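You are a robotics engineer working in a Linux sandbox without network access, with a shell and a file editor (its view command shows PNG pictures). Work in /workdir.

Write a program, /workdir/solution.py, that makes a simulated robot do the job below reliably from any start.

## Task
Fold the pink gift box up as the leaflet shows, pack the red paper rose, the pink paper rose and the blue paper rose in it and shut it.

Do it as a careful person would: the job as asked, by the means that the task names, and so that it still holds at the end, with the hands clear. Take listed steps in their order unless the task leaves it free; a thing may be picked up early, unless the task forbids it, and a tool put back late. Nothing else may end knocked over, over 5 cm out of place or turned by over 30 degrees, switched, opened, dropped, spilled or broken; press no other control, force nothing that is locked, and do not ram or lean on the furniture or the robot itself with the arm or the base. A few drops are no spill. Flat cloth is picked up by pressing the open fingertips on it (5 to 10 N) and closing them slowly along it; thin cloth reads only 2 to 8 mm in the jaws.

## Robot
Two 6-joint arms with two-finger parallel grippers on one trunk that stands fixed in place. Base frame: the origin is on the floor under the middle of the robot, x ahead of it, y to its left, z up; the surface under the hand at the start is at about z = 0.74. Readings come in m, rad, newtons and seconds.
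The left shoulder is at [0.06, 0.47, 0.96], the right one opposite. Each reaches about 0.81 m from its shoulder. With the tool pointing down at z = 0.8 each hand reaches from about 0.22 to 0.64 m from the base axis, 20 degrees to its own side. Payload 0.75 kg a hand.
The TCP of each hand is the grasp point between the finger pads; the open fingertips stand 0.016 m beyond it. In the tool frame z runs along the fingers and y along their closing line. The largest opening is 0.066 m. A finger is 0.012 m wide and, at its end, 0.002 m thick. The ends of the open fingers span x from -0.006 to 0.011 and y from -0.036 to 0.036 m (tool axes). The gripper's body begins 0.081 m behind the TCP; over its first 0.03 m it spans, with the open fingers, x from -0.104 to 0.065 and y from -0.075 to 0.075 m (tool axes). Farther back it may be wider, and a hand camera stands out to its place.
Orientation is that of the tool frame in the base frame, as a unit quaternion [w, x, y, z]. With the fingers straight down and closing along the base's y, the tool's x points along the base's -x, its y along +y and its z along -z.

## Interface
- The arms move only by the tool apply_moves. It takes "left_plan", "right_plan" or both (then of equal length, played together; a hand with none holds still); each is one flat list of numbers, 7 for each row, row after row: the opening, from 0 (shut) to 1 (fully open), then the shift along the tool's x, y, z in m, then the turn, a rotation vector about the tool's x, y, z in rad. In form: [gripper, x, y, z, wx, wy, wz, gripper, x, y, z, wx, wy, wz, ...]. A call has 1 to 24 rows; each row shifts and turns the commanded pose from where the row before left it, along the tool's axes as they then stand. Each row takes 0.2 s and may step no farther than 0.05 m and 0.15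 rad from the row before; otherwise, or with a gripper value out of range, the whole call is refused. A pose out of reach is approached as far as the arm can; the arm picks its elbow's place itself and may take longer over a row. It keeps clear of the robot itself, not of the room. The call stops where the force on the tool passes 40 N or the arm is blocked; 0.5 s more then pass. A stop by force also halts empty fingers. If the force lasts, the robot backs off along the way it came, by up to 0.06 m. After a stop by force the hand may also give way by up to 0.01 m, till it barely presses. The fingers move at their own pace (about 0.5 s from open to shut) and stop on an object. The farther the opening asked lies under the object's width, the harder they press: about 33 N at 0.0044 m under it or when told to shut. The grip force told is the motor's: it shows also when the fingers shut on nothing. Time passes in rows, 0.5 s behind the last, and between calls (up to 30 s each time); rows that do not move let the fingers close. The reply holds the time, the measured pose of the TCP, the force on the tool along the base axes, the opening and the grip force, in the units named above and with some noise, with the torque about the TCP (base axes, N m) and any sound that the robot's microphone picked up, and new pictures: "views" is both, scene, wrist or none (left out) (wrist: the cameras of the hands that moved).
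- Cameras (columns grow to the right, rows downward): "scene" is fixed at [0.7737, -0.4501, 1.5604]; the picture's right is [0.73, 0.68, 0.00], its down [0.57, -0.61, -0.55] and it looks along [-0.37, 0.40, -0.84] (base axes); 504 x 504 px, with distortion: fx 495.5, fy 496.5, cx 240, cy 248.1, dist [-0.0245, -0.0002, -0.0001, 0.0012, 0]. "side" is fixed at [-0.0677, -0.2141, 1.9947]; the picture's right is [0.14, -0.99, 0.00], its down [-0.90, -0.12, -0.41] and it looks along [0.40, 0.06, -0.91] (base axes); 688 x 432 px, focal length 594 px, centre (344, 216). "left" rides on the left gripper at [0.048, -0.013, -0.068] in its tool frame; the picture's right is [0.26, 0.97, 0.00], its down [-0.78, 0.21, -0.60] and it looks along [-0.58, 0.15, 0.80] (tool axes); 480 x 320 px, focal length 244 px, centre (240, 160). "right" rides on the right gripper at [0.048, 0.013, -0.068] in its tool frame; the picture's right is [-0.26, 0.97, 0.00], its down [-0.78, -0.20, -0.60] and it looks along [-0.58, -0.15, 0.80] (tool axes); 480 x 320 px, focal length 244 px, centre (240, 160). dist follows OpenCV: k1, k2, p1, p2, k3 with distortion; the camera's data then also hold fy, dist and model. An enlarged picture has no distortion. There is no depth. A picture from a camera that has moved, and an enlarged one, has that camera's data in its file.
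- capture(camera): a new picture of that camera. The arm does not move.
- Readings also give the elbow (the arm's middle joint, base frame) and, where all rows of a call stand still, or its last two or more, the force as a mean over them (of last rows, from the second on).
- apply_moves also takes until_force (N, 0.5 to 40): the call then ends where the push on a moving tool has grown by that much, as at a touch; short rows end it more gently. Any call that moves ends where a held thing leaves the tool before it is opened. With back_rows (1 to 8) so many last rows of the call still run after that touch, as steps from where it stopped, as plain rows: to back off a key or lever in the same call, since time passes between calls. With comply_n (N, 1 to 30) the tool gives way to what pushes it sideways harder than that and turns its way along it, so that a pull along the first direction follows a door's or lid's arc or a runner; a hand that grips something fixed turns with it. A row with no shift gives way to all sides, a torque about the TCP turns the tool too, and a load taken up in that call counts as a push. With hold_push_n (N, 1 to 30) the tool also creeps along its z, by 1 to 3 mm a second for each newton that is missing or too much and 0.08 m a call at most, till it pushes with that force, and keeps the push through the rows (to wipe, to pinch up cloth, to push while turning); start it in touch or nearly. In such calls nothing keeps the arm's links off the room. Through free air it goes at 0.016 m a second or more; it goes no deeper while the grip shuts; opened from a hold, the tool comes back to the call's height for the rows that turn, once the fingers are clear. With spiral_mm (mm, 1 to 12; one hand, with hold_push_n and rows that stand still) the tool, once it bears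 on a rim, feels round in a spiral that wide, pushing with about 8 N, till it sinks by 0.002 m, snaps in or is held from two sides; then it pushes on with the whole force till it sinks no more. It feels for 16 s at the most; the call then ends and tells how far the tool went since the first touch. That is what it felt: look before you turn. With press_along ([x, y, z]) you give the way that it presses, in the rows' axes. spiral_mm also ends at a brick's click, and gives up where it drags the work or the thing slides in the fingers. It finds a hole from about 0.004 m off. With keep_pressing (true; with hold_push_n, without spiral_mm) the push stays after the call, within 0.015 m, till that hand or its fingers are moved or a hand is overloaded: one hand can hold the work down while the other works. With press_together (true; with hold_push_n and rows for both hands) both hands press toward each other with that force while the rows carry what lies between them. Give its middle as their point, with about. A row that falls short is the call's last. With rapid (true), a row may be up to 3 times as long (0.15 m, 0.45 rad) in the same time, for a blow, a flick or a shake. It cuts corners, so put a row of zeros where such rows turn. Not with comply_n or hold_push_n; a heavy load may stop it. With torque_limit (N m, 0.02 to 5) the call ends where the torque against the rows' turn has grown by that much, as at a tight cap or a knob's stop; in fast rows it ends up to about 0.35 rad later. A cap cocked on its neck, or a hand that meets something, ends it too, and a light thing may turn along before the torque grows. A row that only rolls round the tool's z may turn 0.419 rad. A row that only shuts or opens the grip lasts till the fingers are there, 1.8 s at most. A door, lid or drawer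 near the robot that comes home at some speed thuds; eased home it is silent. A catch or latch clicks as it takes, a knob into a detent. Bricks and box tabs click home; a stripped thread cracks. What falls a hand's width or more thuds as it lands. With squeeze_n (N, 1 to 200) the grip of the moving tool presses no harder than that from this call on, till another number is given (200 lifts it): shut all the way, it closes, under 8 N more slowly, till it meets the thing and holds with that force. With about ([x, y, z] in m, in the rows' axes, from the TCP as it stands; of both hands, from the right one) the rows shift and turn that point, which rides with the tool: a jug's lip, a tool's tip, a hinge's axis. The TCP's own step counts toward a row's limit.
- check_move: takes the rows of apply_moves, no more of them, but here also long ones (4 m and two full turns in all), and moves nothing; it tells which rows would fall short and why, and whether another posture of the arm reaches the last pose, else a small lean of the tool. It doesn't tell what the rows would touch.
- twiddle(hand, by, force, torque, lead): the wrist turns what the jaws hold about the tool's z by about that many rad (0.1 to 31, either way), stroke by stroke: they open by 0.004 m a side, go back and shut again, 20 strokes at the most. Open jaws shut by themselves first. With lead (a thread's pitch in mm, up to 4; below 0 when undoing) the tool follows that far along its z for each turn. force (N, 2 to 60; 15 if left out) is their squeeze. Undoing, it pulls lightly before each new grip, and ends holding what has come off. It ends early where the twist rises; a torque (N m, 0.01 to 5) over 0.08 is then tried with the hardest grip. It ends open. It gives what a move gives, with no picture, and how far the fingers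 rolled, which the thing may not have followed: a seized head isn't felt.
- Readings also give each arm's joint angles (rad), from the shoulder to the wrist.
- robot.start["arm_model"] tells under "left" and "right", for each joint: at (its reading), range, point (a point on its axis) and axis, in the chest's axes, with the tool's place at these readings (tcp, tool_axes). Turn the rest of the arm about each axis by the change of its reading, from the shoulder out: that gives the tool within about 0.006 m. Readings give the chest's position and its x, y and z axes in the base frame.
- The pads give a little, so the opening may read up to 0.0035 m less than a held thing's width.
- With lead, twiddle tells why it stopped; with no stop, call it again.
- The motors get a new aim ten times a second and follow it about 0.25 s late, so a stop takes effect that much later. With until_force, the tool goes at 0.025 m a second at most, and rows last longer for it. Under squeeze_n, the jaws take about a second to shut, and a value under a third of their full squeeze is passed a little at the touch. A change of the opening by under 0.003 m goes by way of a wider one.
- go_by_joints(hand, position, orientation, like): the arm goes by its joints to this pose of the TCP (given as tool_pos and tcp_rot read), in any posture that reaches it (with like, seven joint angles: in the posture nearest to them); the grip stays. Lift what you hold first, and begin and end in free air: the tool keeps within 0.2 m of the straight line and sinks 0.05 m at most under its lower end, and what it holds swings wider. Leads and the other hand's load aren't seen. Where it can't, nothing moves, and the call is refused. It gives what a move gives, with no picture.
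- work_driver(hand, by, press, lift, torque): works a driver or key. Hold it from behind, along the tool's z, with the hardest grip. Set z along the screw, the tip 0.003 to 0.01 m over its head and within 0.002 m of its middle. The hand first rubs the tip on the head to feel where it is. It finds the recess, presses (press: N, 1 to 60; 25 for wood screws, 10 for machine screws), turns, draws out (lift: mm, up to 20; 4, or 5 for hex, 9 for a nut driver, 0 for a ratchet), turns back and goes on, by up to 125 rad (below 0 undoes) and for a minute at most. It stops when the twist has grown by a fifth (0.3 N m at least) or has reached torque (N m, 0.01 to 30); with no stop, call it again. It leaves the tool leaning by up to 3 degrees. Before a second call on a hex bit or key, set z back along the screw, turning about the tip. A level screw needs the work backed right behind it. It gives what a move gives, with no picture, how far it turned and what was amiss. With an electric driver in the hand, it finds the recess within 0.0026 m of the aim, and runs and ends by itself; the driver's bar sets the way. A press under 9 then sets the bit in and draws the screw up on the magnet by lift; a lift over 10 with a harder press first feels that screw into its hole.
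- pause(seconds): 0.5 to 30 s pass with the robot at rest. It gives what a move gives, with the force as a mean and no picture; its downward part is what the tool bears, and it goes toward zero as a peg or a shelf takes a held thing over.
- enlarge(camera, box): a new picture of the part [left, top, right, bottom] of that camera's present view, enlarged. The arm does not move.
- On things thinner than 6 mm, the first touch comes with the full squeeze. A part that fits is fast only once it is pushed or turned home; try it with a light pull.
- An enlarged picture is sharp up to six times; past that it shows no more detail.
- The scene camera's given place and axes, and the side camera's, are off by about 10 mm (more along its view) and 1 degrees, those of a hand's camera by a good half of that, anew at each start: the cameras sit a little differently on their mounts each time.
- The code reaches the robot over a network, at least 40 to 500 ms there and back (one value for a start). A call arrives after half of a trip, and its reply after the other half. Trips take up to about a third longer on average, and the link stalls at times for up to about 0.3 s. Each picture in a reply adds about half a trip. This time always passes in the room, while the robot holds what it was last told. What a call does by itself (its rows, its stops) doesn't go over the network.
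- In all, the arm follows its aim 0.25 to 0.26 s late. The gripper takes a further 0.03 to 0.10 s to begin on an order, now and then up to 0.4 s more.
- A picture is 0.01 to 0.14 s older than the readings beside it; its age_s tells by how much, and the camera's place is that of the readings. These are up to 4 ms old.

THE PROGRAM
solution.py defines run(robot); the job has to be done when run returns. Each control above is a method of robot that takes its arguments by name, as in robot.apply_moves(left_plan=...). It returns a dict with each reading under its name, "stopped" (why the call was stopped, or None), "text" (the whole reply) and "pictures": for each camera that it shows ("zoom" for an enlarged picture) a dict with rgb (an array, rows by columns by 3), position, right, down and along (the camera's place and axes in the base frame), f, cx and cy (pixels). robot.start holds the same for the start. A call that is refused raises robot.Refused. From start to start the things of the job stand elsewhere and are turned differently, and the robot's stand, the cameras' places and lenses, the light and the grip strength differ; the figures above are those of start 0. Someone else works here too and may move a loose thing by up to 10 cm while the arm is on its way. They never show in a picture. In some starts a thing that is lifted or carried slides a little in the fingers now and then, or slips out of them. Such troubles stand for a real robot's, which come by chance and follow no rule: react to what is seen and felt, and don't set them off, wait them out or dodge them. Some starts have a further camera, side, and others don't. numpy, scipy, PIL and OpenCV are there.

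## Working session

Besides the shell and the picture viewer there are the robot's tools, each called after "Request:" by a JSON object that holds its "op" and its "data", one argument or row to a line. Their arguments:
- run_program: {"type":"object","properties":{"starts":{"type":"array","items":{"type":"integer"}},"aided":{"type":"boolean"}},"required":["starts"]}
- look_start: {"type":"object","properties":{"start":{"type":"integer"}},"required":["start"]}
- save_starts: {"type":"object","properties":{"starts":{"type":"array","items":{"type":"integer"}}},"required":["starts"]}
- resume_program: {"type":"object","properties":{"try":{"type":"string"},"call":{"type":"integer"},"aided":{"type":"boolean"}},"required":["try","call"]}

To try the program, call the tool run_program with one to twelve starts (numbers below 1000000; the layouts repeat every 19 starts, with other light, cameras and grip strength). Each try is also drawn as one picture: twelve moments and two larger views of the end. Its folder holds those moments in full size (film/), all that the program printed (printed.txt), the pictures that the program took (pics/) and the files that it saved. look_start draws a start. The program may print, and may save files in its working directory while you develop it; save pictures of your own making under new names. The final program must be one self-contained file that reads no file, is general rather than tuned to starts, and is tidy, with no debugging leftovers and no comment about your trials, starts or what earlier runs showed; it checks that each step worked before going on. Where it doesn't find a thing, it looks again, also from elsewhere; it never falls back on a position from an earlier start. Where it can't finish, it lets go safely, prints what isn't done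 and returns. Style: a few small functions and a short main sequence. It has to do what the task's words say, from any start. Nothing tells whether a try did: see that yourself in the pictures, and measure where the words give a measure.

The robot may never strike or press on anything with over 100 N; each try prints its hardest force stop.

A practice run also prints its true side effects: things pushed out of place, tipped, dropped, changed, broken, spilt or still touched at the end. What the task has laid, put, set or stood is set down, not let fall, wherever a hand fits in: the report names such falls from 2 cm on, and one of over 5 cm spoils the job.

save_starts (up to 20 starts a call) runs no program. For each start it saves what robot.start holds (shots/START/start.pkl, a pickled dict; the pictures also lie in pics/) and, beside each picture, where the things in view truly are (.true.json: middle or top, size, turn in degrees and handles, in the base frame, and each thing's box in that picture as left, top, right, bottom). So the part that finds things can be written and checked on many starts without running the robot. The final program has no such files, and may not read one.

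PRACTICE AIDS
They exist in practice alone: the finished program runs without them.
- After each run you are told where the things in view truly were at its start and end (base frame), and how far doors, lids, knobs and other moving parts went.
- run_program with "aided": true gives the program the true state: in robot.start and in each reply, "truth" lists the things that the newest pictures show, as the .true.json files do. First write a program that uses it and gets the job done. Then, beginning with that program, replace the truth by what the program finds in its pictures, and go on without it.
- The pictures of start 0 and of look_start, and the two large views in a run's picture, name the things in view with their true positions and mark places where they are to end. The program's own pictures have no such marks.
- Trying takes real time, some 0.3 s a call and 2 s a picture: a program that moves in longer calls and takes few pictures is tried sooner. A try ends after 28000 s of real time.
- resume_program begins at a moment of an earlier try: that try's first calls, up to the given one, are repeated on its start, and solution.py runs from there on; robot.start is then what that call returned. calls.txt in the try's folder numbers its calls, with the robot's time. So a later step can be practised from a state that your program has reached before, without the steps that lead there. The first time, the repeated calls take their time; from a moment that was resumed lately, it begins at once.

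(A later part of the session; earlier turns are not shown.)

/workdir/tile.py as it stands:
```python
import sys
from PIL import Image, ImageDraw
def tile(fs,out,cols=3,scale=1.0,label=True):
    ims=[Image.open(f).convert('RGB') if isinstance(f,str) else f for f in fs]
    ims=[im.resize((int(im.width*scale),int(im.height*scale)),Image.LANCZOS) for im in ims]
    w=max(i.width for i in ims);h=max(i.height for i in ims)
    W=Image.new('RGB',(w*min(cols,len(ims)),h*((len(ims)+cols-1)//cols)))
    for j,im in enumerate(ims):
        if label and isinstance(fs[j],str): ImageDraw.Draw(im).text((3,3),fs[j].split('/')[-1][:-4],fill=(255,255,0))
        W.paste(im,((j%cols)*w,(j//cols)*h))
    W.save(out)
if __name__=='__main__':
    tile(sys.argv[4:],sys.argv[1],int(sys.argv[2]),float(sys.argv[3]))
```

```bash
cd /workdir && cat dev/vision.py dev/flat.py dev/dbg.py; cat mk.sh show.sh sum.sh; cat dry.py
```

```text
# ---------------------------------------------------------------- pictures

class View:
    """A picture with its camera."""

    def __init__(self, picture, arm=None):
        self.picture, self.arm = picture, arm
        self.rgb = picture["rgb"].astype(np.float32)
        self.pose = self.given = camera_frame(picture)
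        if arm:
            self.joints, self.opening = arm.joints, arm.opening
            self.place()
        red, green, blue = np.moveaxis(self.rgb, 2, 0)
        self.pinkness = cv2.GaussianBlur(red + blue - 2 * green, (0, 0), 0.7)
        self.brightness = cv2.GaussianBlur(self.rgb.max(axis=2), (0, 0), 0.7)
        dark = cv2.morphologyEx((self.rgb.mean(axis=2) < 75).astype(np.uint8), cv2.MORPH_OPEN, np.ones((7, 7)))
        self.blocked = cv2.dilate(dark, np.ones((9, 9)))

    def place(self, errors=None):
        """Sets the hand camera's true pose from what is known of its arm's errors."""
        errors = self.arm.errors if errors is None else errors
        self.pose = self.arm.correction(self.joints, errors) @ self.given @ twist(errors[12:])
        return self.pose

    def misses(self, points, found, normals, pose=None):
        return ((self.project(points, pose) - found) * normals).sum(axis=1)

    def project(self, points, pose=None):
        local = carry(inverse(self.pose if pose is None else pose), points)
        flat = local[..., :2] / np.maximum(local[..., 2:], 1e-3)
        lens = self.picture
        if "dist" in lens:
            k1, k2, p1, p2 = lens["dist"][:4]
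            x, y = np.clip(flat[..., 0], -1.5, 1.5), np.clip(flat[..., 1], -1.5, 1.5)
            r2 = x * x + y * y
            flat = flat * (1 + k1 * r2 + k2 * r2 * r2)[..., None] + np.stack(
                [2 * p1 * x * y + p2 * (r2 + 2 * x * x), p1 * (r2 + 2 * y * y) + 2 * p2 * x * y], -1)
        return flat * [lens["f"], lens.get("fy", lens["f"])] + [lens["cx"] - 0.5, lens["cy"] - 0.5]

    def normals(self, points, along, inside, pose=None):
        """Pixels of points on edges, and the edges' outward normals in the picture."""
        pixels = self.project(points, pose)
        tangent = unit(self.project(points + along * 1e-4, pose) - pixels)
        normal = np.c_[tangent[:, 1], -tangent[:, 0]]
        side = np.sign(((pixels - self.project(inside, pose)) * normal).sum(axis=1))
        return pixels, normal * side[:, None]


def sample(image, pixels, outside=np.nan, order=1):
    return map_coordinates(image, [pixels[..., 1], pixels[..., 0]], order=order, cval=outside)


def find_steps(image, pixels, normals, reach, blocked=None):
    """Where the image falls most steeply along each normal, and by how much."""
    offsets = np.arange(-reach - 2, reach + 2.01, 0.5)
    line = pixels[:, None] + normals[:, None] * offsets[None, :, None]
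    values = sample(image, line)
    fall = np.nan_to_num(values[:, :-6] - values[:, 6:])
    if blocked is not None:
        fall *= sample(blocked, line[:, 3:-3], 1, 0) == 0
    index, best = np.arange(len(pixels)), fall[:, 1:-1].argmax(axis=1) + 1
    before, peak, after = (fall[index, best + k] for k in (-1, 0, 1))
    fine = 0.5 * np.clip(0.5 * (before - after) / (before - 2 * peak + after - 1e-6), -1, 1)
    return pixels + normals * (offsets[3:-3][best] + fine)[:, None], peak * (np.minimum(before, after) > 0)


# ---------------------------------------------------------------- calibration

def finger_edges(opening):
    """Points on the fingers' outlines, the edges' directions and points inside (tool frame)."""
    points, along, inside = [], [], []
    for sign in (1, -1):
        y = opening / 2 - 0.13 * MM
        top, low, outer = (np.array([x * MM, sign * (y + t * MM), 0.016]) for x, t in ((8.1, 0), (-1.76, 0), (8.1, 1.38)))
        lines = [(outer, np.array([0.217, sign * 0.391, -1]) * 0.03)]
        if opening > 0.02:
            lines += [(top, low - top), (low, np.array([-0.326, sign * 0.082, -1]) * 0.03)]
        for start, span in lines:
            for share in np.linspace(0.12, 0.88, 8):
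                points.append(start + span * share)
                along.append(unit(span))
                inside.append([0.002, sign * (y + 0.004), 0])
    return np.array(points), np.array(along), np.array(inside)


def fit_edges(measure, count, spread, reaches):
    """Fits numbers to picture edges. measure(x, reach) gives a function from x to pixel misses.

    Returns the numbers, the information that the edges hold about them, and the misses."""
    x = np.zeros(count)
    for reach in reaches:
        misses = measure(x, reach)
        fit = least_squares(lambda x: np.r_[misses(x), 0.3 * x / spread], x, loss="cauchy",
                            f_scale=max(0.5, reach / 5), x_scale=spread, max_nfev=12)
        x = fit.x
    slope = fit.jac[:-count]
    return x, slope.T @ slope / 0.5 ** 2, np.abs(fit.fun[:-count])


def whitener(information, play):
    """Weights for a measured pose that also has this much play."""
    covariance = np.linalg.inv(information + np.eye(len(play))) + np.diag(np.square(play))
    return np.linalg.cholesky(np.linalg.inv(covariance)).T


def measure_mount(views):
    """How the hand camera sits, from the outlines of the fingers, with weights."""
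    camera = frame(origin=TIP) @ views[0].arm.camera

    def measure(x, reach):
        seen = []
        for view in views:
            points, along, inside = finger_edges(view.opening)
            pixels, normals = view.normals(points, along, inside, camera @ twist(x))
            found, strength = find_steps(-np.minimum(view.brightness, 170), pixels, normals, reach)
            seen.append((view, *(values[strength > 40] for values in (points, found, normals))))
        return lambda x: np.concatenate([view.misses(*edges, camera @ twist(x)) for view, *edges in seen])
    mount, information, misses = fit_edges(measure, 6, np.repeat([0.006, 0.004], 3), (40, 30, 20, 12, 6, 3, 2))
    if len(misses) < 20 * len(views) or np.median(misses) > 0.5:
        raise Failed("the hand camera does not show the fingers as expected")
    return mount, whitener(information / len(views), np.full(6, 1e-4))

CARD = 2.5 * MM
_half=[(22,166.9),(23.3,169.6),(55,169.6),(56.6,166.9),(66,166.9),(69,120),(74.7,120),(74.7,128.6),(102.7,128.6),(112.6,108.7),(112.6,73.8),(114.7,73.8),(114.7,-73.8),(112.8,-73.8),(112.8,-103.5),(102.6,-123.3),(75,-123.3),(68,-122),(68,-126),(74,-127.2),(84.3,-134.7),(94,-147.2),(102.4,-164.6),(102.4,-242.3),(68.3,-255.5),(67.5,-262.8),(62,-263),(50.5,-296.9)]
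OUTLINE = np.array(_half+[(-x,y) for x,y in _half[::-1]])*MM

def outline_edges():
    points, along = [], []
    for a, b in zip(OUTLINE, np.roll(OUTLINE, -1, 0)):
        length = np.linalg.norm(b - a)
        if length > 0.009:
            count = max(1, int((length - 0.004) / 0.005))
            for share in (np.arange(count) + 0.5) / count:
                points.append([*(a + unit(b - a) * (0.002 + share * (length - 0.004))), CARD])
                along.append([*unit(b - a), 0])
    points, along = np.array(points), np.array(along)
    return points, along, points + np.cross(along, [0, 0, 1]) * 0.002

def planar(x, y, angle):
    return frame(turn([0, 0, angle]), (x, y, TABLE_Z))

def outline_seen(view, box, reach):
    points, along, inside = outline_edges()
    pixels, normals = view.normals(carry(box, points), along @ box[:3, :3].T, carry(box, inside))
    found, strength = find_steps(view.pinkness, pixels, normals, reach, view.blocked)
    good = (strength > 30) & (carry(inverse(view.pose) @ box, points)[:, 2] > 0.02)
    return points[good], found[good], normals[good]

def measure_camera(view, box):
    """The camera's pose in the frame of the flat blank, with weights; None if it does not show it."""
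    start = view.place()

    def measure(x, reach):
        view.pose = start @ twist(x)
        points, found, normals = outline_seen(view, box, reach)
        return lambda x: view.misses(carry(box, points), found, normals, start @ twist(x))
    x, information, misses = fit_edges(measure, 6, np.repeat([0.06, 0.02], 3), (40, 25, 16, 10, 6, 3, 2))
    log('view', len(misses), np.median(misses), x)
    if len(misses) < 50 or np.percentile(misses, 75) > 0.5:
        return None
    return inverse(box) @ start @ twist(x), whitener(information, np.repeat([0.002, 0.0006], 3))

def untwist(pose):
    return np.r_[turn_vector(pose[:3, :3]), pose[:3, 3]]

def calibrate_arms(rig, views, place):
    """Fits both arms' errors and the blank's place (x, y, angle) to hand pictures of the blank."""
    spread = np.tile(np.repeat([0.01, 0.02, 0.06, 0.005, 0.003, 0.005, 0.004], [3, 2, 1, 3, 3, 3, 3]), 2)
    mounts = [measure_mount([view for view in views if view.arm.name == hand]) for hand in HANDS]
    for hand, (mount, _) in zip(HANDS, mounts):
        rig.arms[hand].errors[12:] = mount
    seen = [(view, measure_camera(view, planar(*place))) for view in views]

    def misses(x):
        errors = dict(zip(HANDS, x[:36].reshape(2, 18)))
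        parts = [weights @ untwist(inverse(planar(*x[36:]) @ camera) @ view.place(errors[view.arm.name]))
                 for view, (camera, weights) in (pair for pair in seen if pair[1])]
        parts += [weights @ (errors[hand][12:] - mount) for hand, (mount, weights) in zip(HANDS, mounts)]
        return np.concatenate(parts + [x[:36] / spread])
    fit = least_squares(misses, np.r_[np.zeros(36), place], loss="soft_l1", f_scale=2.5, x_scale=0.01)
    for hand, errors in zip(HANDS, fit.x[:36].reshape(2, 18)):
        rig.arms[hand].correct(errors)
    return fit.x[36:], fit.fun.std(), np.abs(fit.fun).max()


def hand_pose(box, point, lean=(0, 0), spin=0):
    """Fingertip pose at a point (mm, box frame); the wrist leans toward +X and +Y by these degrees."""
    tilt = turn(np.radians([-lean[1], lean[0], 0]))
    return box @ frame(tilt @ about(2, spin) @ DOWN, np.array(point, float) * MM)

def park_pose(hand):
    return frame(DOWN, (0.3, 0.3 if hand == "left" else -0.42, 0.98))

def viewing_pose(arm, box, point, distance, lean, spin):
    """Pose from which the hand camera sees a point (mm, box frame) just above the fingertips."""
    pose = hand_pose(box, point, lean, spin)
    spot = carry(arm.camera, unit([0, -0.3, 1]) * distance * MM)
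    return pose @ frame(origin=-spot)

def calibrate(rig, place):
    box = planar(*place)
    views = []
    rig.move({hand: [(park_pose(hand), 1.0, NO_PUSH)] for hand in HANDS})
    for hand, s in (("left", 1), ("right", -1)):
        own = []
        arm = rig.arms[hand]
        y0 = 30 if hand == "left" else -90
        for point, d, lean, spin in (((0, y0+s*30, 0), 330, (0, s * 20), 0), ((0, y0, 0), 260, (0, s * 20), -s * 90), ((0, y0 + s * 40, 0), 200, (0, s * 35), -s * 60),
                                  ((0, y0, 0), 240, (-10, s * 25), -s * 150), ((0, y0, 0), 220, (10, s * 35), -s * 20), ((0, y0+s*30, 0), 260, (-20, s * 40), s * 50), ((0, y0+s*50, 0), 240, (-10, s*10), s * 20)):
            try:
                rig.go(hand, viewing_pose(arm, box, point, d, lean, spin), grip=1, step=0.03, swing=0.1)
            except Failed as e:
                log(e); continue
            own.append(rig.look(hand))
        views += own
        rig.go(hand, park_pose(hand))
    pickle.dump([(v.picture,v.arm.name,v.joints,v.opening) for v in views],open('views.pkl','wb'))
    out = calibrate_arms(rig, views, place)
    log(out, [rig.arms[h].errors for h in HANDS])
    return out[0]

import pickle, time, os
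np.set_printoptions(precision=4,suppress=True,linewidth=200)
LOG=open('log.txt','w')
def log(*a): print(*a,file=LOG,flush=True)
SHORT={'left side':'Ls','right side':'Rs','left front ear':'LF','right front ear':'RF','left back ear':'LB','right back ear':'RB','front wall':'fw','wall top':'wt','inner wall':'iw','back wall':'bw','lid':'lid','left lid wing':'Lw','right lid wing':'Rw','lid flap':'fl'}
class Spy:
    """wraps the robot, keeps the truth"""
    def __init__(s,robot):
        s._r=robot; s.Refused=robot.Refused; s.start=robot.start; s.truth={}; s.n=0; s.fresh=set(); s.eat(robot.start)
    def eat(s,r):
        for t in r.get('truth',[]):
            k=t['name'].replace('pink gift box','').strip(); s.truth[k]=t; s.fresh.add(k)
        if 'sound' in r or 'click' in r['text'] or 'thud' in r['text']: log('   call',s.n,'SOUND',[l for l in r['text'].split('\n') if 'sound' in l or 'click' in l or 'thud' in l])
        if r['stopped']: log('   call',s.n,'STOPPED',r['stopped'])
        if 'out of reach' in r['text']: log('   call',s.n,[l for l in r['text'].split('\n') if 'out of reach' in l])
        return r
    def __getattr__(s,n):
        def f(**k):
            snap(); r=getattr(s._r,n)(**k); s.n+=1; return s.eat(r)
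        return f
    def angles(s):
        o=' '.join(f"{SHORT[k]}={s.truth[k]['now']:.1f}" for k in SHORT if k in s.fresh and abs(s.truth[k]['now'])>0.55)
        if '' in s.fresh: t=s.truth['']; o+=f" box={t['centre']},{t['yaw']},{t['tilt']}"
        s.fresh=set(); return o
    def place(s):
        t=s.truth['']; return np.array([t['centre'][0],t['centre'][1],np.radians((t['yaw']%360)-180)])
def zoom(rig,c,P,half):
    pic=FIXED[c]; d=np.array(P)-pic['position']; z=d@pic['along']
    u,v=pic['cx']+pic['f']*(d@pic['right'])/z,pic['cy']+pic['f']*(d@pic['down'])/z; H,W=pic['shape']; a=half*pic['f']/z; b=a*H/W
    u=np.clip(u,a,W-a); v=np.clip(v,b,H-b)
    return rig.robot.enlarge(camera=c,box=[int(u-a),int(v-b),int(u+a),int(v+b)])['pictures']['zoom']
FIXED={}
MEM={}; RIG=[]; SNAPS=open('snaps.pkl','wb')
def snap():
    if RIG:
        rig=RIG[0]; pickle.dump(dict(arms={h:a.__dict__ for h,a in rig.arms.items()},FIXED=FIXED,extra=MEM,n=rig.robot.n,truth=rig.robot.truth),SNAPS); SNAPS.flush()
import atexit; atexit.register(snap)
def mark(rig,name): log('MARK',name,'at call',rig.robot.n); snap()
def begin(robot):
    spy=Spy(robot)
    for c in ('scene','side'):
        p=robot.start.get('pictures',{}).get(c)
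        if p: FIXED[c]={**{k:v for k,v in p.items() if k!='rgb'},'shape':p['rgb'].shape[:2]}
    RIG.append(Rig(spy)); return RIG[0]
def restore(robot,blob):
    import base64
    d=pickle.loads(base64.b64decode(blob)); rig=Rig.__new__(Rig); rig.robot=Spy(robot); rig.robot.n=d['n']; rig.reply=robot.start; rig.arms={}
    rig.robot.truth={**d.get('truth',{}),**rig.robot.truth}
    for h,a in d['arms'].items(): rig.arms[h]=Arm.__new__(Arm); rig.arms[h].__dict__.update(a)
    FIXED.update(d['FIXED']); MEM.update(d['extra']); RIG.append(rig); return rig,MEM
def state(rig,box,tag,*hands):
    s=''
    for h in hands:
        a=rig.arms[h]; p=carry(inverse(box),a.pose[:3,3])*1e3; g=gap(a.goal,a.pose); e=np.r_[g[:3]@box[:3,:3]*1e3,g[3:]@box[:3,:3]*57.3]
        s+=f" {h[0]}:{np.round(p,1)} miss{np.round(e,1)} F{np.round(np.array(rig.reply[h+'_force'])@box[:3,:3],0)} op{a.opening*1e3:.1f},{rig.reply[h+'_gripper_force']:.0f}N"
    log(f'[{rig.robot.n}]',tag,s,'|',rig.robot.angles())
def truebox(rig):
    return planar(*(rig.robot.place()+MEM['off']))
def spot(rig,h,box,s):
    return np.round(carry(inverse(box)@rig.arms[h].pose,np.array(s)*MM)*1e3,1)

def fold1(rig,name,pt,out,sp,L,top,R,good,h='right',tries=4,quiet=False):
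    arm=rig.arms[h]; names=name.split('+')
    ang=lambda: sum(rig.robot.truth[n]['now'] for n in names)
    def st(t):
        if quiet and not t.startswith(('top','off')): return
        b=truebox(rig); p=inverse(hinge_frame(b,pt,out))@arm.pose; a,c=sorted([carry(p,[0,s*arm.opening/2,0])[[0,2]]*1e3 for s in (1,-1)],key=lambda x:x[0])
        g=gap(arm.goal,arm.pose); R_=hinge_frame(b,pt,out)[:3,:3]
        log(f'[{rig.robot.n}]',t,np.round(a,1),np.round(c,1),'miss',np.round(g[:3]@R_*1e3),np.round(g[3:]@R_*57.3,1)[1],'F',np.round(arm.load[:3]@R_),f'op {arm.opening*1e3:.1f} {arm.squeeze:.0f}N',"a=",[rig.robot.truth[n]['now'] for n in names],rig.robot.truth['']['centre'][:2],rig.robot.truth['']['yaw'])
    for k in range(tries):
        peek(rig,h,hand_pose(hinge_frame(truebox(rig),pt,out),(10,0,125),(0,0),sp)@frame(origin=(.05,0,0)),name)
        a0=max(0,ang()); log('   angle',a0)
        if a0>good: break
        fold_pass(rig,h,hinge_frame(truebox(rig),pt,out),sp,L,a0,top,R,st)

VIEWS=open('looks.pkl','wb')
def record(rig,view,tag):
    rig.wait(.5)
    pickle.dump(dict(picture=view.picture,pose=view.pose,opening=getattr(view,'opening',None),hand=view.arm and view.arm.name,camera=view.arm and view.arm.camera@twist(view.arm.errors[12:]),tag=tag,n=rig.robot.n,box=rig.robot.place()+MEM.get('off',0),
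        angles={k:t['now'] for k,t in rig.robot.truth.items() if 'now' in t},fresh=set(rig.robot.fresh)),VIEWS); VIEWS.flush()
def peek(rig,h,pose,tag):
    rig.hop(h,pose,grip=1); rig.robot.fresh=set(); record(rig,rig.look(h),tag)
#!/bin/bash
# mk.sh experiment [state.pkl | run-number call]
cd /workdir; cat $(cat dev/PARTS) dev/dbg.py dev/$1.py > solution.py
if [ -n "$3" ]; then python3 - <<P
import pickle,glob
f=open(glob.glob('runs/$2_*/snaps.pkl')[0],'rb'); got=None
try:
    while True:
        d=pickle.load(f)
        if d['n']==$3: got=d
except EOFError: pass
assert got; pickle.dump(got,open('tmp/state.pkl','wb'))
P
echo "BLOB='$(base64 -w0 tmp/state.pkl)'" >> solution.py
elif [ -n "$2" ]; then echo "BLOB='$(base64 -w0 $2)'" >> solution.py; fi
python3 -c "import ast;ast.parse(open('solution.py').read())"
#!/bin/bash
# show.sh [n last pics] [cols] [scale] [grep pattern]
cd /workdir; R=$(ls -d runs/* | tail -1); echo $R; cat $R/log.txt; grep -A12 Traceback $R/printed.txt
if [ "${1:-0}" != 0 ]; then python3 tile.py tmp/a.png ${2:-4} ${3:-0.75} $(ls $R/pics/*.png | grep -E "${4:-.}" | tail -n $1); fi
#!/bin/bash
# shortens a log on stdin
sed 's/Ls=[0-9. ]*//; s/Rs=[0-9. ]*//; s/[LR][FB]=[0-9. ]*//g; s/fw=[0-9. ]*//; s/wt=[0-9. ]*//; s/iw=[0-9. ]*//; s/  */ /g; s/miss\[ *\([-0-9.]* *[-0-9.]* *[-0-9.]*\)[^]]*\]/m[\1]/g' | cut -c1-250
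"""dry.py start : runs solution.py on a purely kinematic stand-in (no contact, no pictures) to catch reach errors."""
import sys,os,pickle,runpy,json,base64,numpy as np
from scipy.spatial.transform import Rotation
S=sys.argv[1]; start=pickle.load(open(f'/workdir/shots/{S}/start.pkl','rb'))
import glob
truth=[t for f in glob.glob(f'/workdir/shots/{S}/pics/*.true.json') for t in json.load(open(f))['things']]
os.chdir('/workdir/tmp'); G=runpy.run_path('/workdir/solution.py')
class R:
    class Refused(Exception): pass
    def __init__(s):
        s.a={h:G['Arm'](start,h) for h in G['HANDS']}; s.start=dict(start,truth=truth); s.rows=0
        if 'BLOB' in G:
            d=pickle.loads(base64.b64decode(G['BLOB']))
            truth[:]=list(d['truth'].values())
            for h in s.a: s.a[h].aim=d['arms'][h]['aim']; s.a[h].joints=d['arms'][h]['joints']
    def reply(s):
        r=dict(start,truth=truth,stopped=None,text='')
        for h,a in s.a.items():
            t=a.aim@G['frame'](origin=-G['TIP']); x,y,z,w=Rotation.from_matrix(t[:3,:3]).as_quat()
            q=np.zeros(7); q[a.used]=a.joints
            r.update({h+'_tool_pos':t[:3,3],h+'_tcp_rot':[w,x,y,z],h+'_joint angles':q,h+'_opening':a.grip*.066})
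        return r
    def apply_moves(s,left_plan=None,right_plan=None,**k):
        for h,p in (('left',left_plan),('right',right_plan)):
            if p is None: continue
            a=s.a[h]
            for r in np.reshape(p,(-1,7)):
                m=3 if k.get('rapid') else 1
                assert np.linalg.norm(r[1:4])<=.05*m and np.linalg.norm(r[4:])<=.15*m,r
                a.aim=a.aim@G['frame'](origin=-G['TIP'])@G['frame'](G['turn'](r[4:]),r[1:4])@G['frame'](origin=G['TIP']); a.grip=r[0]
                q=a.solve(a.aim,a.joints); assert q is not None,'reach'; a.joints=q
        return s.reply()
    def pause(s,**k): return s.reply()
    def capture(s,camera): return dict(s.reply(),pictures={camera:start['pictures'].get(camera,start['pictures']['scene'])})
    def enlarge(s,**k): return dict(s.reply(),pictures={'zoom':start['pictures']['scene']})
GG=G['run'].__globals__; old=GG['shift_box']
def sb(rig,box,target,*a,**k):
    old(rig,box,target,*a,**k)
    for t in truth:
        if t['name']=='pink gift box': t['centre']=[*target[:2,3],.741]; t['yaw']=180+np.degrees(np.arctan2(target[1,0],target[0,0]))
GG['shift_box']=sb
G['run'](R()); print('dry ok')
```

```bash
cd /workdir && for e in e14 e15 e16 e17 e18 e25 e26; do echo "#### $e"; cat dev/$e.py; done; ls runs | tail -20
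```

```text
#### e14
def run(robot):
    rig,ex=restore(robot,BLOB)
    fold1(rig,'left side',(71.5,0),0,90,43.2,168,33,88,tries=1); state(rig,truebox(rig),'')
    fold1(rig,'right side',(-71.5,0),180,-90,43.2,168,33,88,tries=1); state(rig,truebox(rig),'')
#### e15
def ears(rig,worker,holder,sy):
    box=truebox(rig)
    hold(rig,holder,box,(0,100 if sy<0 else -140),20); state(rig,box,'hold',holder)
    for sx in (1,-1):
        box=truebox(rig)
        fold_ear(rig,worker,box,sx,sy,150,lambda t: t in ('pinch','off') and state(rig,box,t,worker))
    let_go(rig,holder); mark(rig,'ears')
def front(rig):
    box=truebox(rig)
    rig.hop('left',hand_pose(box,(0,165,80),(0,20)),grip=0.4)
    hold(rig,'right',box,(0,-30),30); mark(rig,'held')
    def st(t):
        state(rig,box,t,'left')
        if t in ('bend 90','bend 135','bend 175','done'): zoom(rig,'scene',carry(box,[0,.07,.03]),0.1)
    T=rig.robot.truth
    raise_front(rig,truebox(rig),T['wall top']['now']+T['inner wall']['now'],st); mark(rig,'up')
    roll_front(rig,truebox(rig),[T[k]['now'] for k in ('front wall','wall top','inner wall')],st)
    let_go(rig,'right'); mark(rig,'front')
def run(robot):
    rig,ex=restore(robot,BLOB)
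    pick(rig,'left',table_pose((.345,.172),6))
    put(rig,'left',table_pose((.44,.22),6))
    shift_box(rig,truebox(rig),planar(.33,-.04,0),1,88); state(rig,truebox(rig),'shift')
    ears(rig,'right','left',-1)
    ears(rig,'left','right',1)
    rig.hop('right',park_pose('right'))
    fold1(rig,'wall top+inner wall',(0,123),90,90,44,148,30,12,'left',2,True)
    mark(rig,'raised')
    front(rig)
#### e16
def run(robot):
    rig,ex=restore(robot,BLOB)
    T=rig.robot.truth
    box=truebox(rig)
    def st(t):
        state(rig,box,t,'right' if 'press' in t else 'left')
        if t in ('closed','press 26','done'): zoom(rig,'scene',carry(box,[0,.07,.05]),0.14)
    raise_front(rig,truebox(rig),T['wall top']['now']+T['inner wall']['now'],st); mark(rig,'up')
    roll_front(rig,truebox(rig),[T[k]['now'] for k in ('front wall','wall top','inner wall')],st); mark(rig,'closed')
    press_top(rig,truebox(rig),st); mark(rig,'front')
#### e17
def trial(rig,hand,name,pt,out,spin,depth,pinch=4,seat=3.3,press=27,angles=(3,9),force=None,tag=''):
    arm=rig.arms[hand]; hinge=hinge_frame(truebox(rig),pt,out); back=min(46,63-depth); names=name.split('+')
    ang=lambda: round(sum(rig.robot.truth[n]['now'] for n in names),1)
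    def stance(*numbers, **more): return straddle(hinge, spin, back, *numbers, **more)
    def rd():
        p=inverse(hinge)@arm.pose; a,c=sorted([carry(p,[0,s*arm.opening/2,0])[[0,2]]*1e3 for s in (1,-1)],key=lambda x:x[0])
        return f"({a[0]:.1f},{a[1]:.1f})({c[0]:.1f},{c[1]:.1f}) {arm.squeeze:.0f}N F{np.round(arm.load[:3]@hinge[:3,:3])[[0,2]]} a={ang()} | "
    rig.hop(hand, stance(SEATED, 66, lift=20)[0], grip=1, squeeze_n=200)
    rig.fly(hand, stance(SEATED, 66, lift=7)[0])
    rig.move({hand: [stance(SEATED, 66, lift=1), stance(SEATED, 66, press)]})
    press -= np.clip(arm.load[2] - press, 0, 8)
    arm.correct(arm.errors - np.eye(18)[11] * np.clip(tip_heights(arm, hinge)[0] - 2.5, -3, 3) * MM)
    s=rd()
    opening = touching_opening(depth, back, 0, SEATED)
    for _ in range(4):
        rig.move({hand: [stance(SEATED, opening, press, pinch=1.5)] * 2})
        if arm.squeeze > 2.5: break
        opening = arm.opening / MM - 1.5
    felt = arm.opening / MM + arm.squeeze / 20
    reach = back + (felt - touching_opening(depth, back, 0, SEATED))
    inner, outer = tip_heights(arm, hinge)
    roll = SEATED - np.clip(outer - inner + seat, 0, 3)
    if force: rig.move({hand: [stance(roll, felt, press), stance(roll, felt, press, pinch=66)]},squeeze_n=force)
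    else: rig.move({hand: [stance(roll, felt, press), stance(roll, felt, press, pinch=pinch)]})
    s+=rd()
    for a in angles:
        r=carrying_roll(depth, reach, 0, a); o=touching_opening(depth, reach, a, r)
        rig.move({hand:[stance(r,o,press,pinch=66 if force else pinch)]}); s+=rd()
    log(f'[{rig.robot.n}]',tag,s)
    rig.move({hand:[stance(0,o+1,16),stance(0,66,10),stance(0,66,lift=10)]},squeeze_n=200)
def run(robot):
    rig,ex=restore(robot,BLOB)
    rig.hop('right',park_pose('right'))
    iw=('left','wall top+inner wall',(0,123),90,90,44)
    for tag,k in (('base',{}),('base',{}),('seat4.5',dict(seat=4.5)),('seat2',dict(seat=2)),('pinch6',dict(pinch=6)),('pinch2.5',dict(pinch=2.5)),('f10',dict(force=10)),('f16',dict(force=16))):
        trial(rig,*iw,tag=tag,**k)
    rig.hop('left',park_pose('left'))
    for spec in (('right','lid flap',(0,-262.7),-90,90,34.2),('right','left lid wing',(68,-205),0,90,34.4)):
        for tag,k in (('base',{}),('seat4.5',dict(seat=4.5)),('seat2',dict(seat=2)),('f12',dict(force=12))):
            trial(rig,*spec,tag=spec[1]+' '+tag,**k)
#### e18
def run(robot):
    rig,ex=restore(robot,BLOB)
    box=truebox(rig)
    def st(t):
        state(rig,box,t,'right' if 'press' in t else 'left')
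    def closing(opening, height, force=0):
        return *front_stance(box, np.array([78+(max(0,9-opening))/-2, height]), 3, opening, 1, 1)[:2], pressing(force)
    rig.follow("left", [closing(7.7,17,4)]); st('light')
    def at(height):
        return hand_pose(box, (-50, 70, height), (-12, -15), -90)
    rig.go("right", hand_pose(box, (0, -30, 70), (0, -30), -90), hand_pose(box, (-50, -10, 70), (-12, -15), -90))
    rig.fly("right", at(70))
    rig.fly("right", at(55))
    rig.go("right", at(47))
    for force in (18, 26, 31, 36, 40, 44):
        rig.go("right", at(45), push=pressing(force)); rig.wait(1.5); st(f'press {force}')
        if rig.arms['right'].load[2]>31: break
    rig.wait(3); st('press on'); st('left')
    zoom(rig,'scene',carry(box,[0,.07,.05]),0.14)
    rig.go("right", at(48), at(70), hand_pose(box, (-50, -40, 80), (-12, -15), -90))
    pose = rig.arms["left"].pose
    rig.go("left", pose, grip=0.6); st('open')
    rig.go("left", lifted(pose, 0.06)); st('done')
    zoom(rig,'scene',carry(box,[0,.07,.05]),0.14)
#### e25
def run(robot):
    rig,ex=restore(robot,BLOB); T=rig.robot.truth
    rig.hop('left',park_pose('left')); rig.fly('right',lifted(rig.arms['right'].goal,.05))
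    shift_box(rig,truebox(rig),planar(.39,-.03,0),1,89); state(rig,truebox(rig),'shift'); mark(rig,'shifted')
    fold1(rig,'left lid wing',(68,-203),0,90,34.4,155,38,84,'right',7,False); mark(rig,'w1')
    fold1(rig,'right lid wing',(-68,-203),180,-90,34.4,155,33,84,'right',7,False); mark(rig,'w2')
    fold1(rig,'lid flap',(0,-262.7),-90,90,34.2,90,38,40,'right',5,False); mark(rig,'flap')
    box=truebox(rig); flap=T['lid flap']['now']
    def st(t):
        zoom(rig,'scene',carry(box,[0,-.01,.07]),0.16); rig.wait(.5); state(rig,box,t,'left','right')
    def sr(t): state(rig,box,t,'right')
    hold(rig,'left',box,(0,-30),30); mark(rig,'held')
    lift_lid(rig,box,flap,sr); mark(rig,'lifted')
    push_lid(rig,box,14,100,sr); rig.wait(5)
    rig.move({'right':[pushing_lid(box,s) for s in (90,75,60,50)]+[pushing_lid(box,50,20)]}); sr('back')
    let_go(rig,'left'); mark(rig,'wall up')
    box=truebox(rig); flap=max(flap,T['lid flap']['now'])
    def at(h): return hand_pose(box,(45,73,h),(0,38),90)
    rig.hop('left',at(70),.09); rig.fly('left',at(53)); rig.move({'left':[(at(47),0,NO_PUSH),(at(47),0,pressing(24))]}); mark(rig,'top held')
    for slopes in ((50,60,70,80,90),(100,110,120,130),(138,144,150)):
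        rig.follow('right',[pushing_lid(box,s) for s in slopes]); sr(f'lid {slopes[-1]}')
    st('150'); mark(rig,'150')
    tuck_flap(rig,box,flap,st)
    rig.wait(10); st('later')
#### e26
def run(robot):
    rig,ex=restore(robot,BLOB); T=rig.robot.truth
    state(rig,truebox(rig),'start','left','right')
    fold1(rig,'left lid wing',(68,-203),0,90,34.4,155,38,84,'right',7,False); mark(rig,'w1')
    fold1(rig,'right lid wing',(-68,-203),180,-90,34.4,155,33,84,'right',7,False); mark(rig,'w2')
    fold1(rig,'lid flap',(0,-262.7),-90,90,34.2,90,38,40,'right',5,False); mark(rig,'flap')
    box=truebox(rig); flap=T['lid flap']['now']
    def st(t):
        zoom(rig,'scene',carry(box,[0,-.01,.07]),0.16); rig.wait(.5); state(rig,box,t,'left','right')
    def sr(t): state(rig,box,t,'right')
    hold(rig,'left',box,(0,-30),30); rig.wait(.5); state(rig,box,'held','left'); box=truebox(rig); mark(rig,'held')
    lift_lid(rig,box,flap,sr); mark(rig,'lifted')
    push_lid(rig,box,14,100,sr); rig.wait(5)
    rig.move({'right':[pushing_lid(box,s) for s in (90,75,60,50)]+[pushing_lid(box,50,20)]}); sr('back')
    let_go(rig,'left'); mark(rig,'wall up')
    box=truebox(rig); flap=max(flap,T['lid flap']['now'])
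    def at(h): return hand_pose(box,(45,73,h),(0,38),90)
    rig.hop('left',at(70),.09); rig.fly('left',at(53)); rig.move({'left':[(at(47),0,NO_PUSH),(at(47),0,pressing(24))]}); box=truebox(rig); mark(rig,'top held')
    for slopes in ((50,60,70,80,90),(100,110,120,130),(138,144,150)):
        rig.follow('right',[pushing_lid(box,s) for s in slopes]); sr(f'lid {slopes[-1]}')
    st('150'); mark(rig,'150')
    box=truebox(rig); tuck_flap(rig,box,flap,st)
    rig.wait(10); st('later')
043_start1
044_start1
045_start1
046_start1
047_start1
048_start1
049_start1
050_start1
051_start1
052_start1
053_start1
054_start1
055_start1
056_start1
057_start1
057_start3
057_start5
058_start1
059_start1
060_start1
```

```bash
cd /workdir && cat runs/060_start1/log.txt | ./sum.sh | tail -45; echo; cat runs/054_start1/log.txt | ./sum.sh | tail -30; ls runs/060_start1 runs/060_start1/* | head -40
```

```text
[487] start l:[-117.6 292.2 234.4] m[-1.1 1.7 -3.9] F[-0. -0. 0.] op39.2,0N r:[ -50.4 -272.8 127.1] m[-0.2 -0.8 -0.6] F[ 4. 3. -2.] op65.9,0N | Lw=90.4 Rw=90.8 fl=48.4 box=[0.385, 0.002, 0.742],175.0,0
 angle 90.4
MARK w1 at call 492
 angle 90.8
MARK w2 at call 496
 angle 48.4
MARK flap at call 501
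[506] held l:[ 1. -31.7 5.2] m[1. -1.7 2.2] F[-4. 6. 17.] op0.0,24N | Lw=90.4 Rw=90.8 fl=48.4 box=[0.386, 0.001, 0.741],175.0,0
MARK held at call 506
 call 509 STOPPED stopped in row 2 (right hand): the force on the tool passed its limit at 40 N (the readings are from after the stop); the commanded pose is now the measured one
[510] pinch r:[ -0.6 -275.7 10.2] m[-0.6 -2.4 -3.] F[-3. -3. 2.] op0.0,24N | Lw=90.4 Rw=90.8 fl=55.5 box=[0.389, 0.004, 0.741],175.0,0
[511] 45 r:[ -0.2 -211.2 143.9] m[-0.2 -4. -5.] F[-4. -5. -1.] op0.0,24N | bw=28.5 lid=14.0 Rw=90.8 fl=61.5 box=[0.39, 0.007, 0.742],176.0,0
[514] off r:[ -2.8 -264.7 128.1] m[-2.8 -2.5 -2.7] F[-0. -0. -3.] op30.3,0N | bw=6.8 lid=-1.9 Rw=90.8 fl=48.4 box=[0.391, 0.013, 0.741],175.0,0
MARK lifted at call 514
[517] lid 38 r:[ -17.2 -224.8 93.6] m[2.8 -2.1 -2.4] F[ 0. -1. -4.] op0.1,26N | bw=25.4 lid=8.2 Rw=90.8 fl=48.8 box=[0.392, 0.015, 0.742],175.0,0
[518] lid 68 r:[ -16.8 -155.4 150.8] m[3.2 -5.1 -3.9] F[-4. -5. 1.] op0.1,26N | bw=44.7 lid=14.9 Lw=90.4 Rw=90.8 fl=48.8 box=[0.394, 0.029, 0.741],173.0,0
[519] lid 98 r:[-12.2 -72.1 164.8] m[7.8 -6.7 -3.6] F[-2. -6. 2.] op0.1,26N | bw=32.6 lid=57.6 Lw=90.4 Rw=90.7 fl=48.7 box=[0.397, 0.045, 0.741],172.0,0
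[521] back r:[ -17.6 -214.2 111.4] m[2.4 -1.3 0.2] F[1. 1. 3.] op0.1,26N | bw=16.4 lid=28.8 Lw=90.3 Rw=90.7 fl=48.5 box=[0.397, 0.044, 0.741],171.0,0
MARK wall up at call 522
MARK top held at call 526
[527] lid 90 r:[-15.6 -91.5 161.8] m[4.4 -4.9 -7.5] F[-4. -7. 1.] op0.1,26N | bw=16.1 lid=69.1 Lw=90.3 Rw=90.7 fl=48.5 box=[0.396, 0.045, 0.741],171.0,0
[528] lid 130 r:[-16. -5.7 134.6] m[4. -3.4 -6.5] F[-3. -7. 1.] op0.1,26N | lid=83.1 Lw=99.9 Rw=107.0 fl=48.5 box=[0.396, 0.045, 0.741],171.0,0
[529] lid 150 r:[-16.2 21.8 98.3] m[3.8 -4. -9.8] F[ -4. -11. 2.] op0.1,25N | lid=100.8 Lw=99.7 Rw=104.4 fl=48.5 box=[0.396, 0.045, 0.742],171.0,0
[531] 150 l:[46. 75.5 47.3] m[1. 2.5 0.3] F[ 1. 1. 14.] op0.0,24N r:[-16.2 22.2 98.4] m[3.8 -3.7 -9.8] F[ -5. -10. 0.] op0.1,26N | lid=100.8 Lw=99.7 Rw=103.1 fl=48.5 box=[0.396, 0.045, 0.742],171.0,0
MARK 150 at call 531
[536] left has it l:[ 1.5 71.3 105.8] m[1.5 -3.2 7.3] F[1. 0. 2.] op0.0,24N r:[-13.7 21.2 95.6] m[5.3 -4.9 -12.6] F[-2. -5. 0.] op0.1,26N | lid=107.8 Lw=98.4 Rw=100.6 fl=48.5 box=[0.396, 0.051, 0.741],171.0,0
[542] tuck 155 48.5 [-1. 4. -8.] [3. 3. 4.] l:[ 0.3 73.9 100.1] m[1.3 -3.4 7.9] F[-1. -1. 2.] op0.0,24N r:[ -0. -78.5 36.7] m[-2.3 -3. -3.5] F[-3. -4. 1.] op0.1,26N | bw=25.1 lid=69.5 Lw=90.6 Rw=90.8 fl=48.6 box=[0.399, 0.083, 0.741],171.0,0
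[545] tuck 156 72 [ 1. 3. -6.] [4. 3. 5.] l:[-1.2 70.8 85.9] m[0.1 -3.3 5.9] F[-2. 0. 2.] op0.0,24N r:[ -0.6 -78.9 36.2] m[-2.9 -3. -4.4] F[-2. -1. -1.] op0.1,26N | bw=25.4 lid=69.2 Lw=90.6 Rw=90.8 box=[0.399, 0.083, 0.741],171.0,0
[548] tuck 157 88 [-1. 5. -7.] [4. 1. 4.] l:[ 2. 65. 82.7] m[2. -4.6 6.7] F[-4. 1. 2.] op0.0,24N r:[ -0.5 -77.8 37.9] m[-3.6 -1.7 -3.7] F[-1. 0. -2.] op0.1,26N | bw=25.8 lid=68.6 Lw=90.6 Rw=90.8 box=[0.399, 0.083, 0.741],171.0,0
[555] tuck 158 104 [ 0. 5. -7.] [4. 3. 5.] l:[ 1.4 61.1 77.9] m[0.5 -5. 7.2] F[-2. 1. 1.] op0.0,24N r:[ 0.3 -78. 38.3] m[-2.8 -2.8 -4.6] F[-2. -3. 0.] op0.1,26N | bw=26.4 lid=66.8 Lw=90.6 Rw=90.8 box=[0.4, 0.086, 0.741],172.0,0
[561] tuck 164 104 [-0. 4. -5.] [1. 3. 4.] l:[-0.1 63. 65. ] m[1.2 -3.7 5.6] F[ 1. -0. -4.] op0.0,23N r:[ -0.9 -80.2 35.6] m[-0.5 -3. -4.1] F[ 3. 3. -3.] op0.1,26N | bw=26.3 lid=65.8 Lw=90.6 Rw=90.8 box=[0.4, 0.086, 0.741],172.0,0
[565] tuck 169 104 [-2. 6. -8.] [3. 3. 4.] l:[ 1.3 64.2 51.3] m[2.6 -5.9 7.3] F[ 1. -0. 2.] op0.0,24N r:[ 0.2 -78.8 38.1] m[-2.1 -3.1 -3.8] F[-2. -3. -1.] op0.1,26N | bw=26.5 lid=65.7 Lw=90.6 Rw=90.8 box=[0.4, 0.087, 0.741],172.0,0
[568] let go l:[ 0.8 84.7 71.9] m[0.8 -5. 6.] F[ 5. -2. -4.] op0.0,24N r:[ -0.2 -81. 34.7] m[-0.2 -1.8 -2.3] F[1. 1. 2.] op0.1,25N | bw=26.1 lid=64.9 Lw=90.6 Rw=90.8 box=[0.4, 0.087, 0.741],172.0,0
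[572] shut l:[-2.7 47. 47.4] m[-2.7 -5. 3.4] F[-2. 0. 2.] op0.0,24N r:[ -0.3 -81.8 33.7] m[-0.3 -2.6 -3.3] F[-0. -0. 2.] op0.1,26N | bw=26.0 lid=64.7 Lw=90.6 Rw=90.8 box=[0.4, 0.087, 0.741],172.0,0
[576] left off l:[ -2.7 46.8 104.3] m[-2.7 -5.2 4.3] F[ 1. -1. -3.] op0.0,24N r:[ -0.7 -82.5 32.3] m[-0.7 -3.3 -4.7] F[-0. -1. 1.] op0.1,26N | bw=26.0 lid=64.5 Lw=90.6 Rw=90.8 box=[0.4, 0.087, 0.741],172.0,0
[580] right off l:[ -1.7 46.7 106.2] m[-1.7 -5.3 6.2] F[ 1. -1. -2.] op0.0,24N r:[ -1.9 -111.1 112.2] m[-1.9 -1.9 -4.8] F[-0. 0. -4.] op0.1,26N | bw=24.8 lid=62.1 Lw=90.6 Rw=90.8 fl=48.6 box=[0.4, 0.087, 0.741],172.0,0
[583] later l:[ -0.4 46.2 109.7] m[-0.4 -5.8 9.7] F[ 1. -1. -2.] op0.0,24N r:[ -0.3 -109.7 116.2] m[-0.3 -0.5 -0.8] F[ 1. -0. -3.] op0.1,26N | bw=24.8 lid=62.1 Lw=90.6 Rw=90.8 fl=48.6 box=[0.4, 0.087, 0.741],172.0,0

 angle 83.7
[495] top [ 20. 23. 160.] reach 46.0 [-44.9 2.7] [-23.1 10.6] miss [-0. 1. -0.] -0.0 F [-2. -0. 22.] op 23.2 1N a= [159.4] [0.386, 0.004] 180.0
[497] off [-45.3 50.5] [20.6 50.2] miss [-3. -2. -2.] 0.2 F [-6. -4. 1.] op 65.9 0N a= [95.4] [0.384, 0.003] 180.0
MARK held at call 501
[507] pinch r:[ -0.2 -260.5 16. ] m[-0.2 -0.9 -1.] F[3. 3. 0.] op1.5,34N | Lw=95.4 Rw=94.7 fl=103.4 box=[0.385, 0.001, 0.741],180.0,0
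[510] 45 r:[ -0.4 -198.4 139.7] m[-0.4 -3.5 -2.1] F[ -7. -10. 0.] op1.5,33N | bw=31.5 lid=16.6 Lw=95.4 fl=90.6 box=[0.385, 0.001, 0.741],180.0,0
[515] off r:[ -1.1 -214.5 121.6] m[-1.1 -1.2 -0.5] F[-4. -6. -0.] op30.1,0N | bw=10.0 lid=3.5 Lw=95.4 fl=101.3 box=[0.385, 0.001, 0.741],180.0,0
MARK lifted at call 515
[521] lid 37.5 r:[ -19.9 -225.5 95.1] m[0.1 -2. 0.4] F[ 0. -1. -4.] op0.0,25N | bw=27.5 lid=12.2 Rw=94.7 fl=101.3 box=[0.385, 0.001, 0.741],180.0,0
[524] lid 67.5 r:[ -20.8 -155.2 152.3] m[-0.8 -3.4 -1.8] F[-4. -4. 0.] op0.0,26N | bw=53.1 lid=17.0 Rw=94.7 fl=101.3 box=[0.385, 0.001, 0.741],180.0,0
[527] lid 97.5 r:[-21.5 -70.5 165.1] m[-1.5 -4.1 -3.4] F[-4. -4. -1.] op0.0,25N | bw=83.3 lid=15.6 Rw=94.7 fl=101.3 box=[0.385, 0.001, 0.741],180.0,0
[531] back r:[ -19.7 -214.1 111.8] m[0.3 -1.2 0.5] F[0. 0. 2.] op0.0,26N | bw=40.7 lid=5.3 Rw=94.7 fl=101.3 box=[0.385, 0.001, 0.741],180.0,0
MARK wall up at call 532
[536] hold l:[46.1 73.3 47.9] m[1.1 -0.7 0.9] F[-0. 1. 16.] op0.0,24N | bw=40.1 lid=5.0 Lw=95.3 Rw=94.7 fl=101.3 box=[0.384, 0.002, 0.741],180.0,0
MARK top held at call 536
[539] lid 90 r:[-22.2 -89.7 165.4] m[-2.2 -3.1 -3.9] F[-4. -4. 0.] op0.0,26N | bw=78.9 lid=10.5 Lw=95.3 Rw=94.7 fl=101.2 box=[0.384, 0.002, 0.743],180.0,1
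[542] lid 130 r:[-20.2 -7.4 137.1] m[-0.2 -5.1 -4.] F[-4. -6. 0.] op0.0,26N | bw=90.6 lid=36.9 Lw=95.3 Rw=94.7 fl=101.2 box=[0.384, 0.002, 0.743],180.0,1
[545] lid 156 r:[-19.7 27.7 92.1] m[0.3 -4.2 -4.6] F[-5. -8. 1.] op0.0,26N | lid=65.3 Lw=95.3 Rw=94.7 fl=101.2 box=[0.384, 0.002, 0.743],180.0,1
[548] left off r:[-20. 28.1 92.2] m[-0. -3.8 -4.4] F[-4. -6. 2.] op0.0,25N | lid=64.9 Lw=95.3 Rw=94.7 fl=101.2 box=[0.383, 0.004, 0.741],179.0,0
MARK left off at call 548
[551] lid 162 r:[-19.8 33.2 79.3] m[0.2 -3.5 -5.2] F[-5. -8. 1.] op0.0,26N | lid=71.7 Lw=95.3 Rw=94.7 fl=101.1 box=[0.383, 0.004, 0.741],179.0,0
[554] lid 168 r:[-19.7 35.9 67.4] m[0.3 -4.3 -4.5] F[-3. -4. 1.] op0.0,26N | lid=78.0 Lw=95.3 Rw=94.7 fl=101.1 box=[0.383, 0.004, 0.741],179.0,0
[557] lid 174 r:[-19.5 38. 53.5] m[0.5 -4.4 -5.5] F[-4. -7. 2.] op0.0,26N | lid=85.4 Lw=95.3 Rw=94.7 fl=101.0 box=[0.383, 0.004, 0.741],179.0,0
[560] lid 180 r:[-18.9 38.7 40.9] m[1.1 -4.5 -5.1] F[-5. -9. 2.] op0.0,25N | lid=92.2 Lw=95.3 Rw=94.7 fl=101.0 box=[0.384, 0.004, 0.741],179.0,0
[563] press r:[-18. 40.5 39.8] m[2. -7.7 -6.2] F[ -6. -10. 11.] op0.0,26N | lid=92.5 Lw=95.3 Rw=94.7 fl=104.6 box=[0.384, 0.006, 0.741],178.0,0
[567] off r:[-19.9 43. 135.3] m[0.1 -5.2 -10.7] F[ 0. 0. -3.] op0.0,26N | lid=62.1 Lw=95.2 Rw=94.7 fl=101.1 box=[0.383, 0.013, 0.741],177.0,0
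[570] later r:[-19.5 44.7 140.6] m[0.5 -3.5 -5.4] F[ 3. 3. -2.] op0.0,26N | lid=55.5 Lw=95.2 Rw=94.7 fl=101.1 box=[0.383, 0.013, 0.741],177.0,0
runs/060_start1/calls.txt
runs/060_start1/film.png
runs/060_start1/log.txt
runs/060_start1/looks.pkl
runs/060_start1/printed.txt
runs/060_start1/snaps.pkl
runs/060_start1/solution.py

runs/060_start1:
calls.txt
film
film.png
log.txt
looks.pkl
pics
printed.txt
snaps.pkl
solution.py

runs/060_start1/film:
00_607s.png
01_640s.png
02_675s.png
03_711s.png
04_749s.png
05_791s.png
06_791s.png
07_836s.png
08_880s.png
09_927s.png
10_976s.png
11_1006s.png

runs/060_start1/pics:
547_right.json
547_right.png
551_right.json
551_right.png
556_right.json
556_right.png
```

```bash
cd /workdir && python3 tile.py tmp/a.png 3 1.0 runs/060_start1/film/0[1-6]*.png; grep -n "" runs/060_start1/calls.txt | sed -n 500,525p | cut -c1-150; grep -n "LB\|RB" runs/060_start1/log.txt | cut -c1-20,150-330 | head -12
```

```text
500:500 879.2 s capture
501:501 880.4 s pause
502:502 884.6 s apply_moves
503:503 885.5 s apply_moves
504:504 886.5 s apply_moves
505:505 887.9 s apply_moves
506:506 889.0 s pause
507:507 891.3 s apply_moves
508:508 892.5 s apply_moves
509:509 893.8 s apply_moves
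510:510 895.1 s apply_moves
511:511 897.7 s apply_moves
512:512 903.3 s pause
513:513 905.7 s apply_moves
514:514 906.7 s apply_moves
515:515 911.1 s apply_moves
516:516 912.4 s apply_moves
517:517 914.0 s apply_moves
518:518 915.7 s apply_moves
519:519 917.3 s apply_moves
520:520 922.9 s pause
521:521 925.0 s apply_moves
522:522 926.8 s apply_moves
523:523 928.8 s apply_moves
524:524 929.9 s apply_moves
525:525 930.7 s apply_moves
1:[487] start  l:[-1  -0.  -0.1] F[ 4.  3. -2.] op65.9,0N | Rs=91.4 LB=86.5 RB=86.4 wt=89.3 Lw=90.4 Rw=90.8 fl=48.4 box=[0.385, 0.002, 0.742],175.0,0
8:[506] held  l:[  1=89.8 Lw=90.4 Rw=90.8 fl=48.4 box=[0.386, 0.001, 0.741],175.0,0
11:[510] pinch  r:[ .2 iw=89.8 Lw=90.4 Rw=90.8 fl=55.5 box=[0.389, 0.004, 0.741],175.0,0
12:[511] 45  r:[  -0iw=89.8 bw=28.5 lid=14.0 Rw=90.8 fl=61.5 box=[0.39, 0.007, 0.742],176.0,0
13:[514] off  r:[  - iw=89.8 bw=6.8 lid=-1.9 Rw=90.8 fl=48.4 box=[0.391, 0.013, 0.741],175.0,0
15:[517] lid 38  r:[9.2 iw=89.9 bw=25.4 lid=8.2 Rw=90.8 fl=48.8 box=[0.392, 0.015, 0.742],175.0,0
16:[518] lid 68  r:[9.9 bw=44.7 lid=14.9 Lw=90.4 Rw=90.8 fl=48.8 box=[0.394, 0.029, 0.741],173.0,0
17:[519] lid 98  r:[ bw=32.6 lid=57.6 Lw=90.4 Rw=90.7 fl=48.7 box=[0.397, 0.045, 0.741],172.0,0
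18:[521] back  r:[ -w=16.4 lid=28.8 Lw=90.3 Rw=90.7 fl=48.5 box=[0.397, 0.044, 0.741],171.0,0
21:[527] lid 90  r:[ iw=89.9 bw=16.1 lid=69.1 Lw=90.3 Rw=90.7 fl=48.5 box=[0.396, 0.045, 0.741],171.0,0
22:[528] lid 130  r:9.1 iw=89.9 lid=83.1 Lw=99.9 Rw=107.0 fl=48.5 box=[0.396, 0.045, 0.741],171.0,0
23:[529] lid 150  r:t=89.1 iw=89.9 lid=100.8 Lw=99.7 Rw=104.4 fl=48.5 box=[0.396, 0.045, 0.742],171.0,0
```

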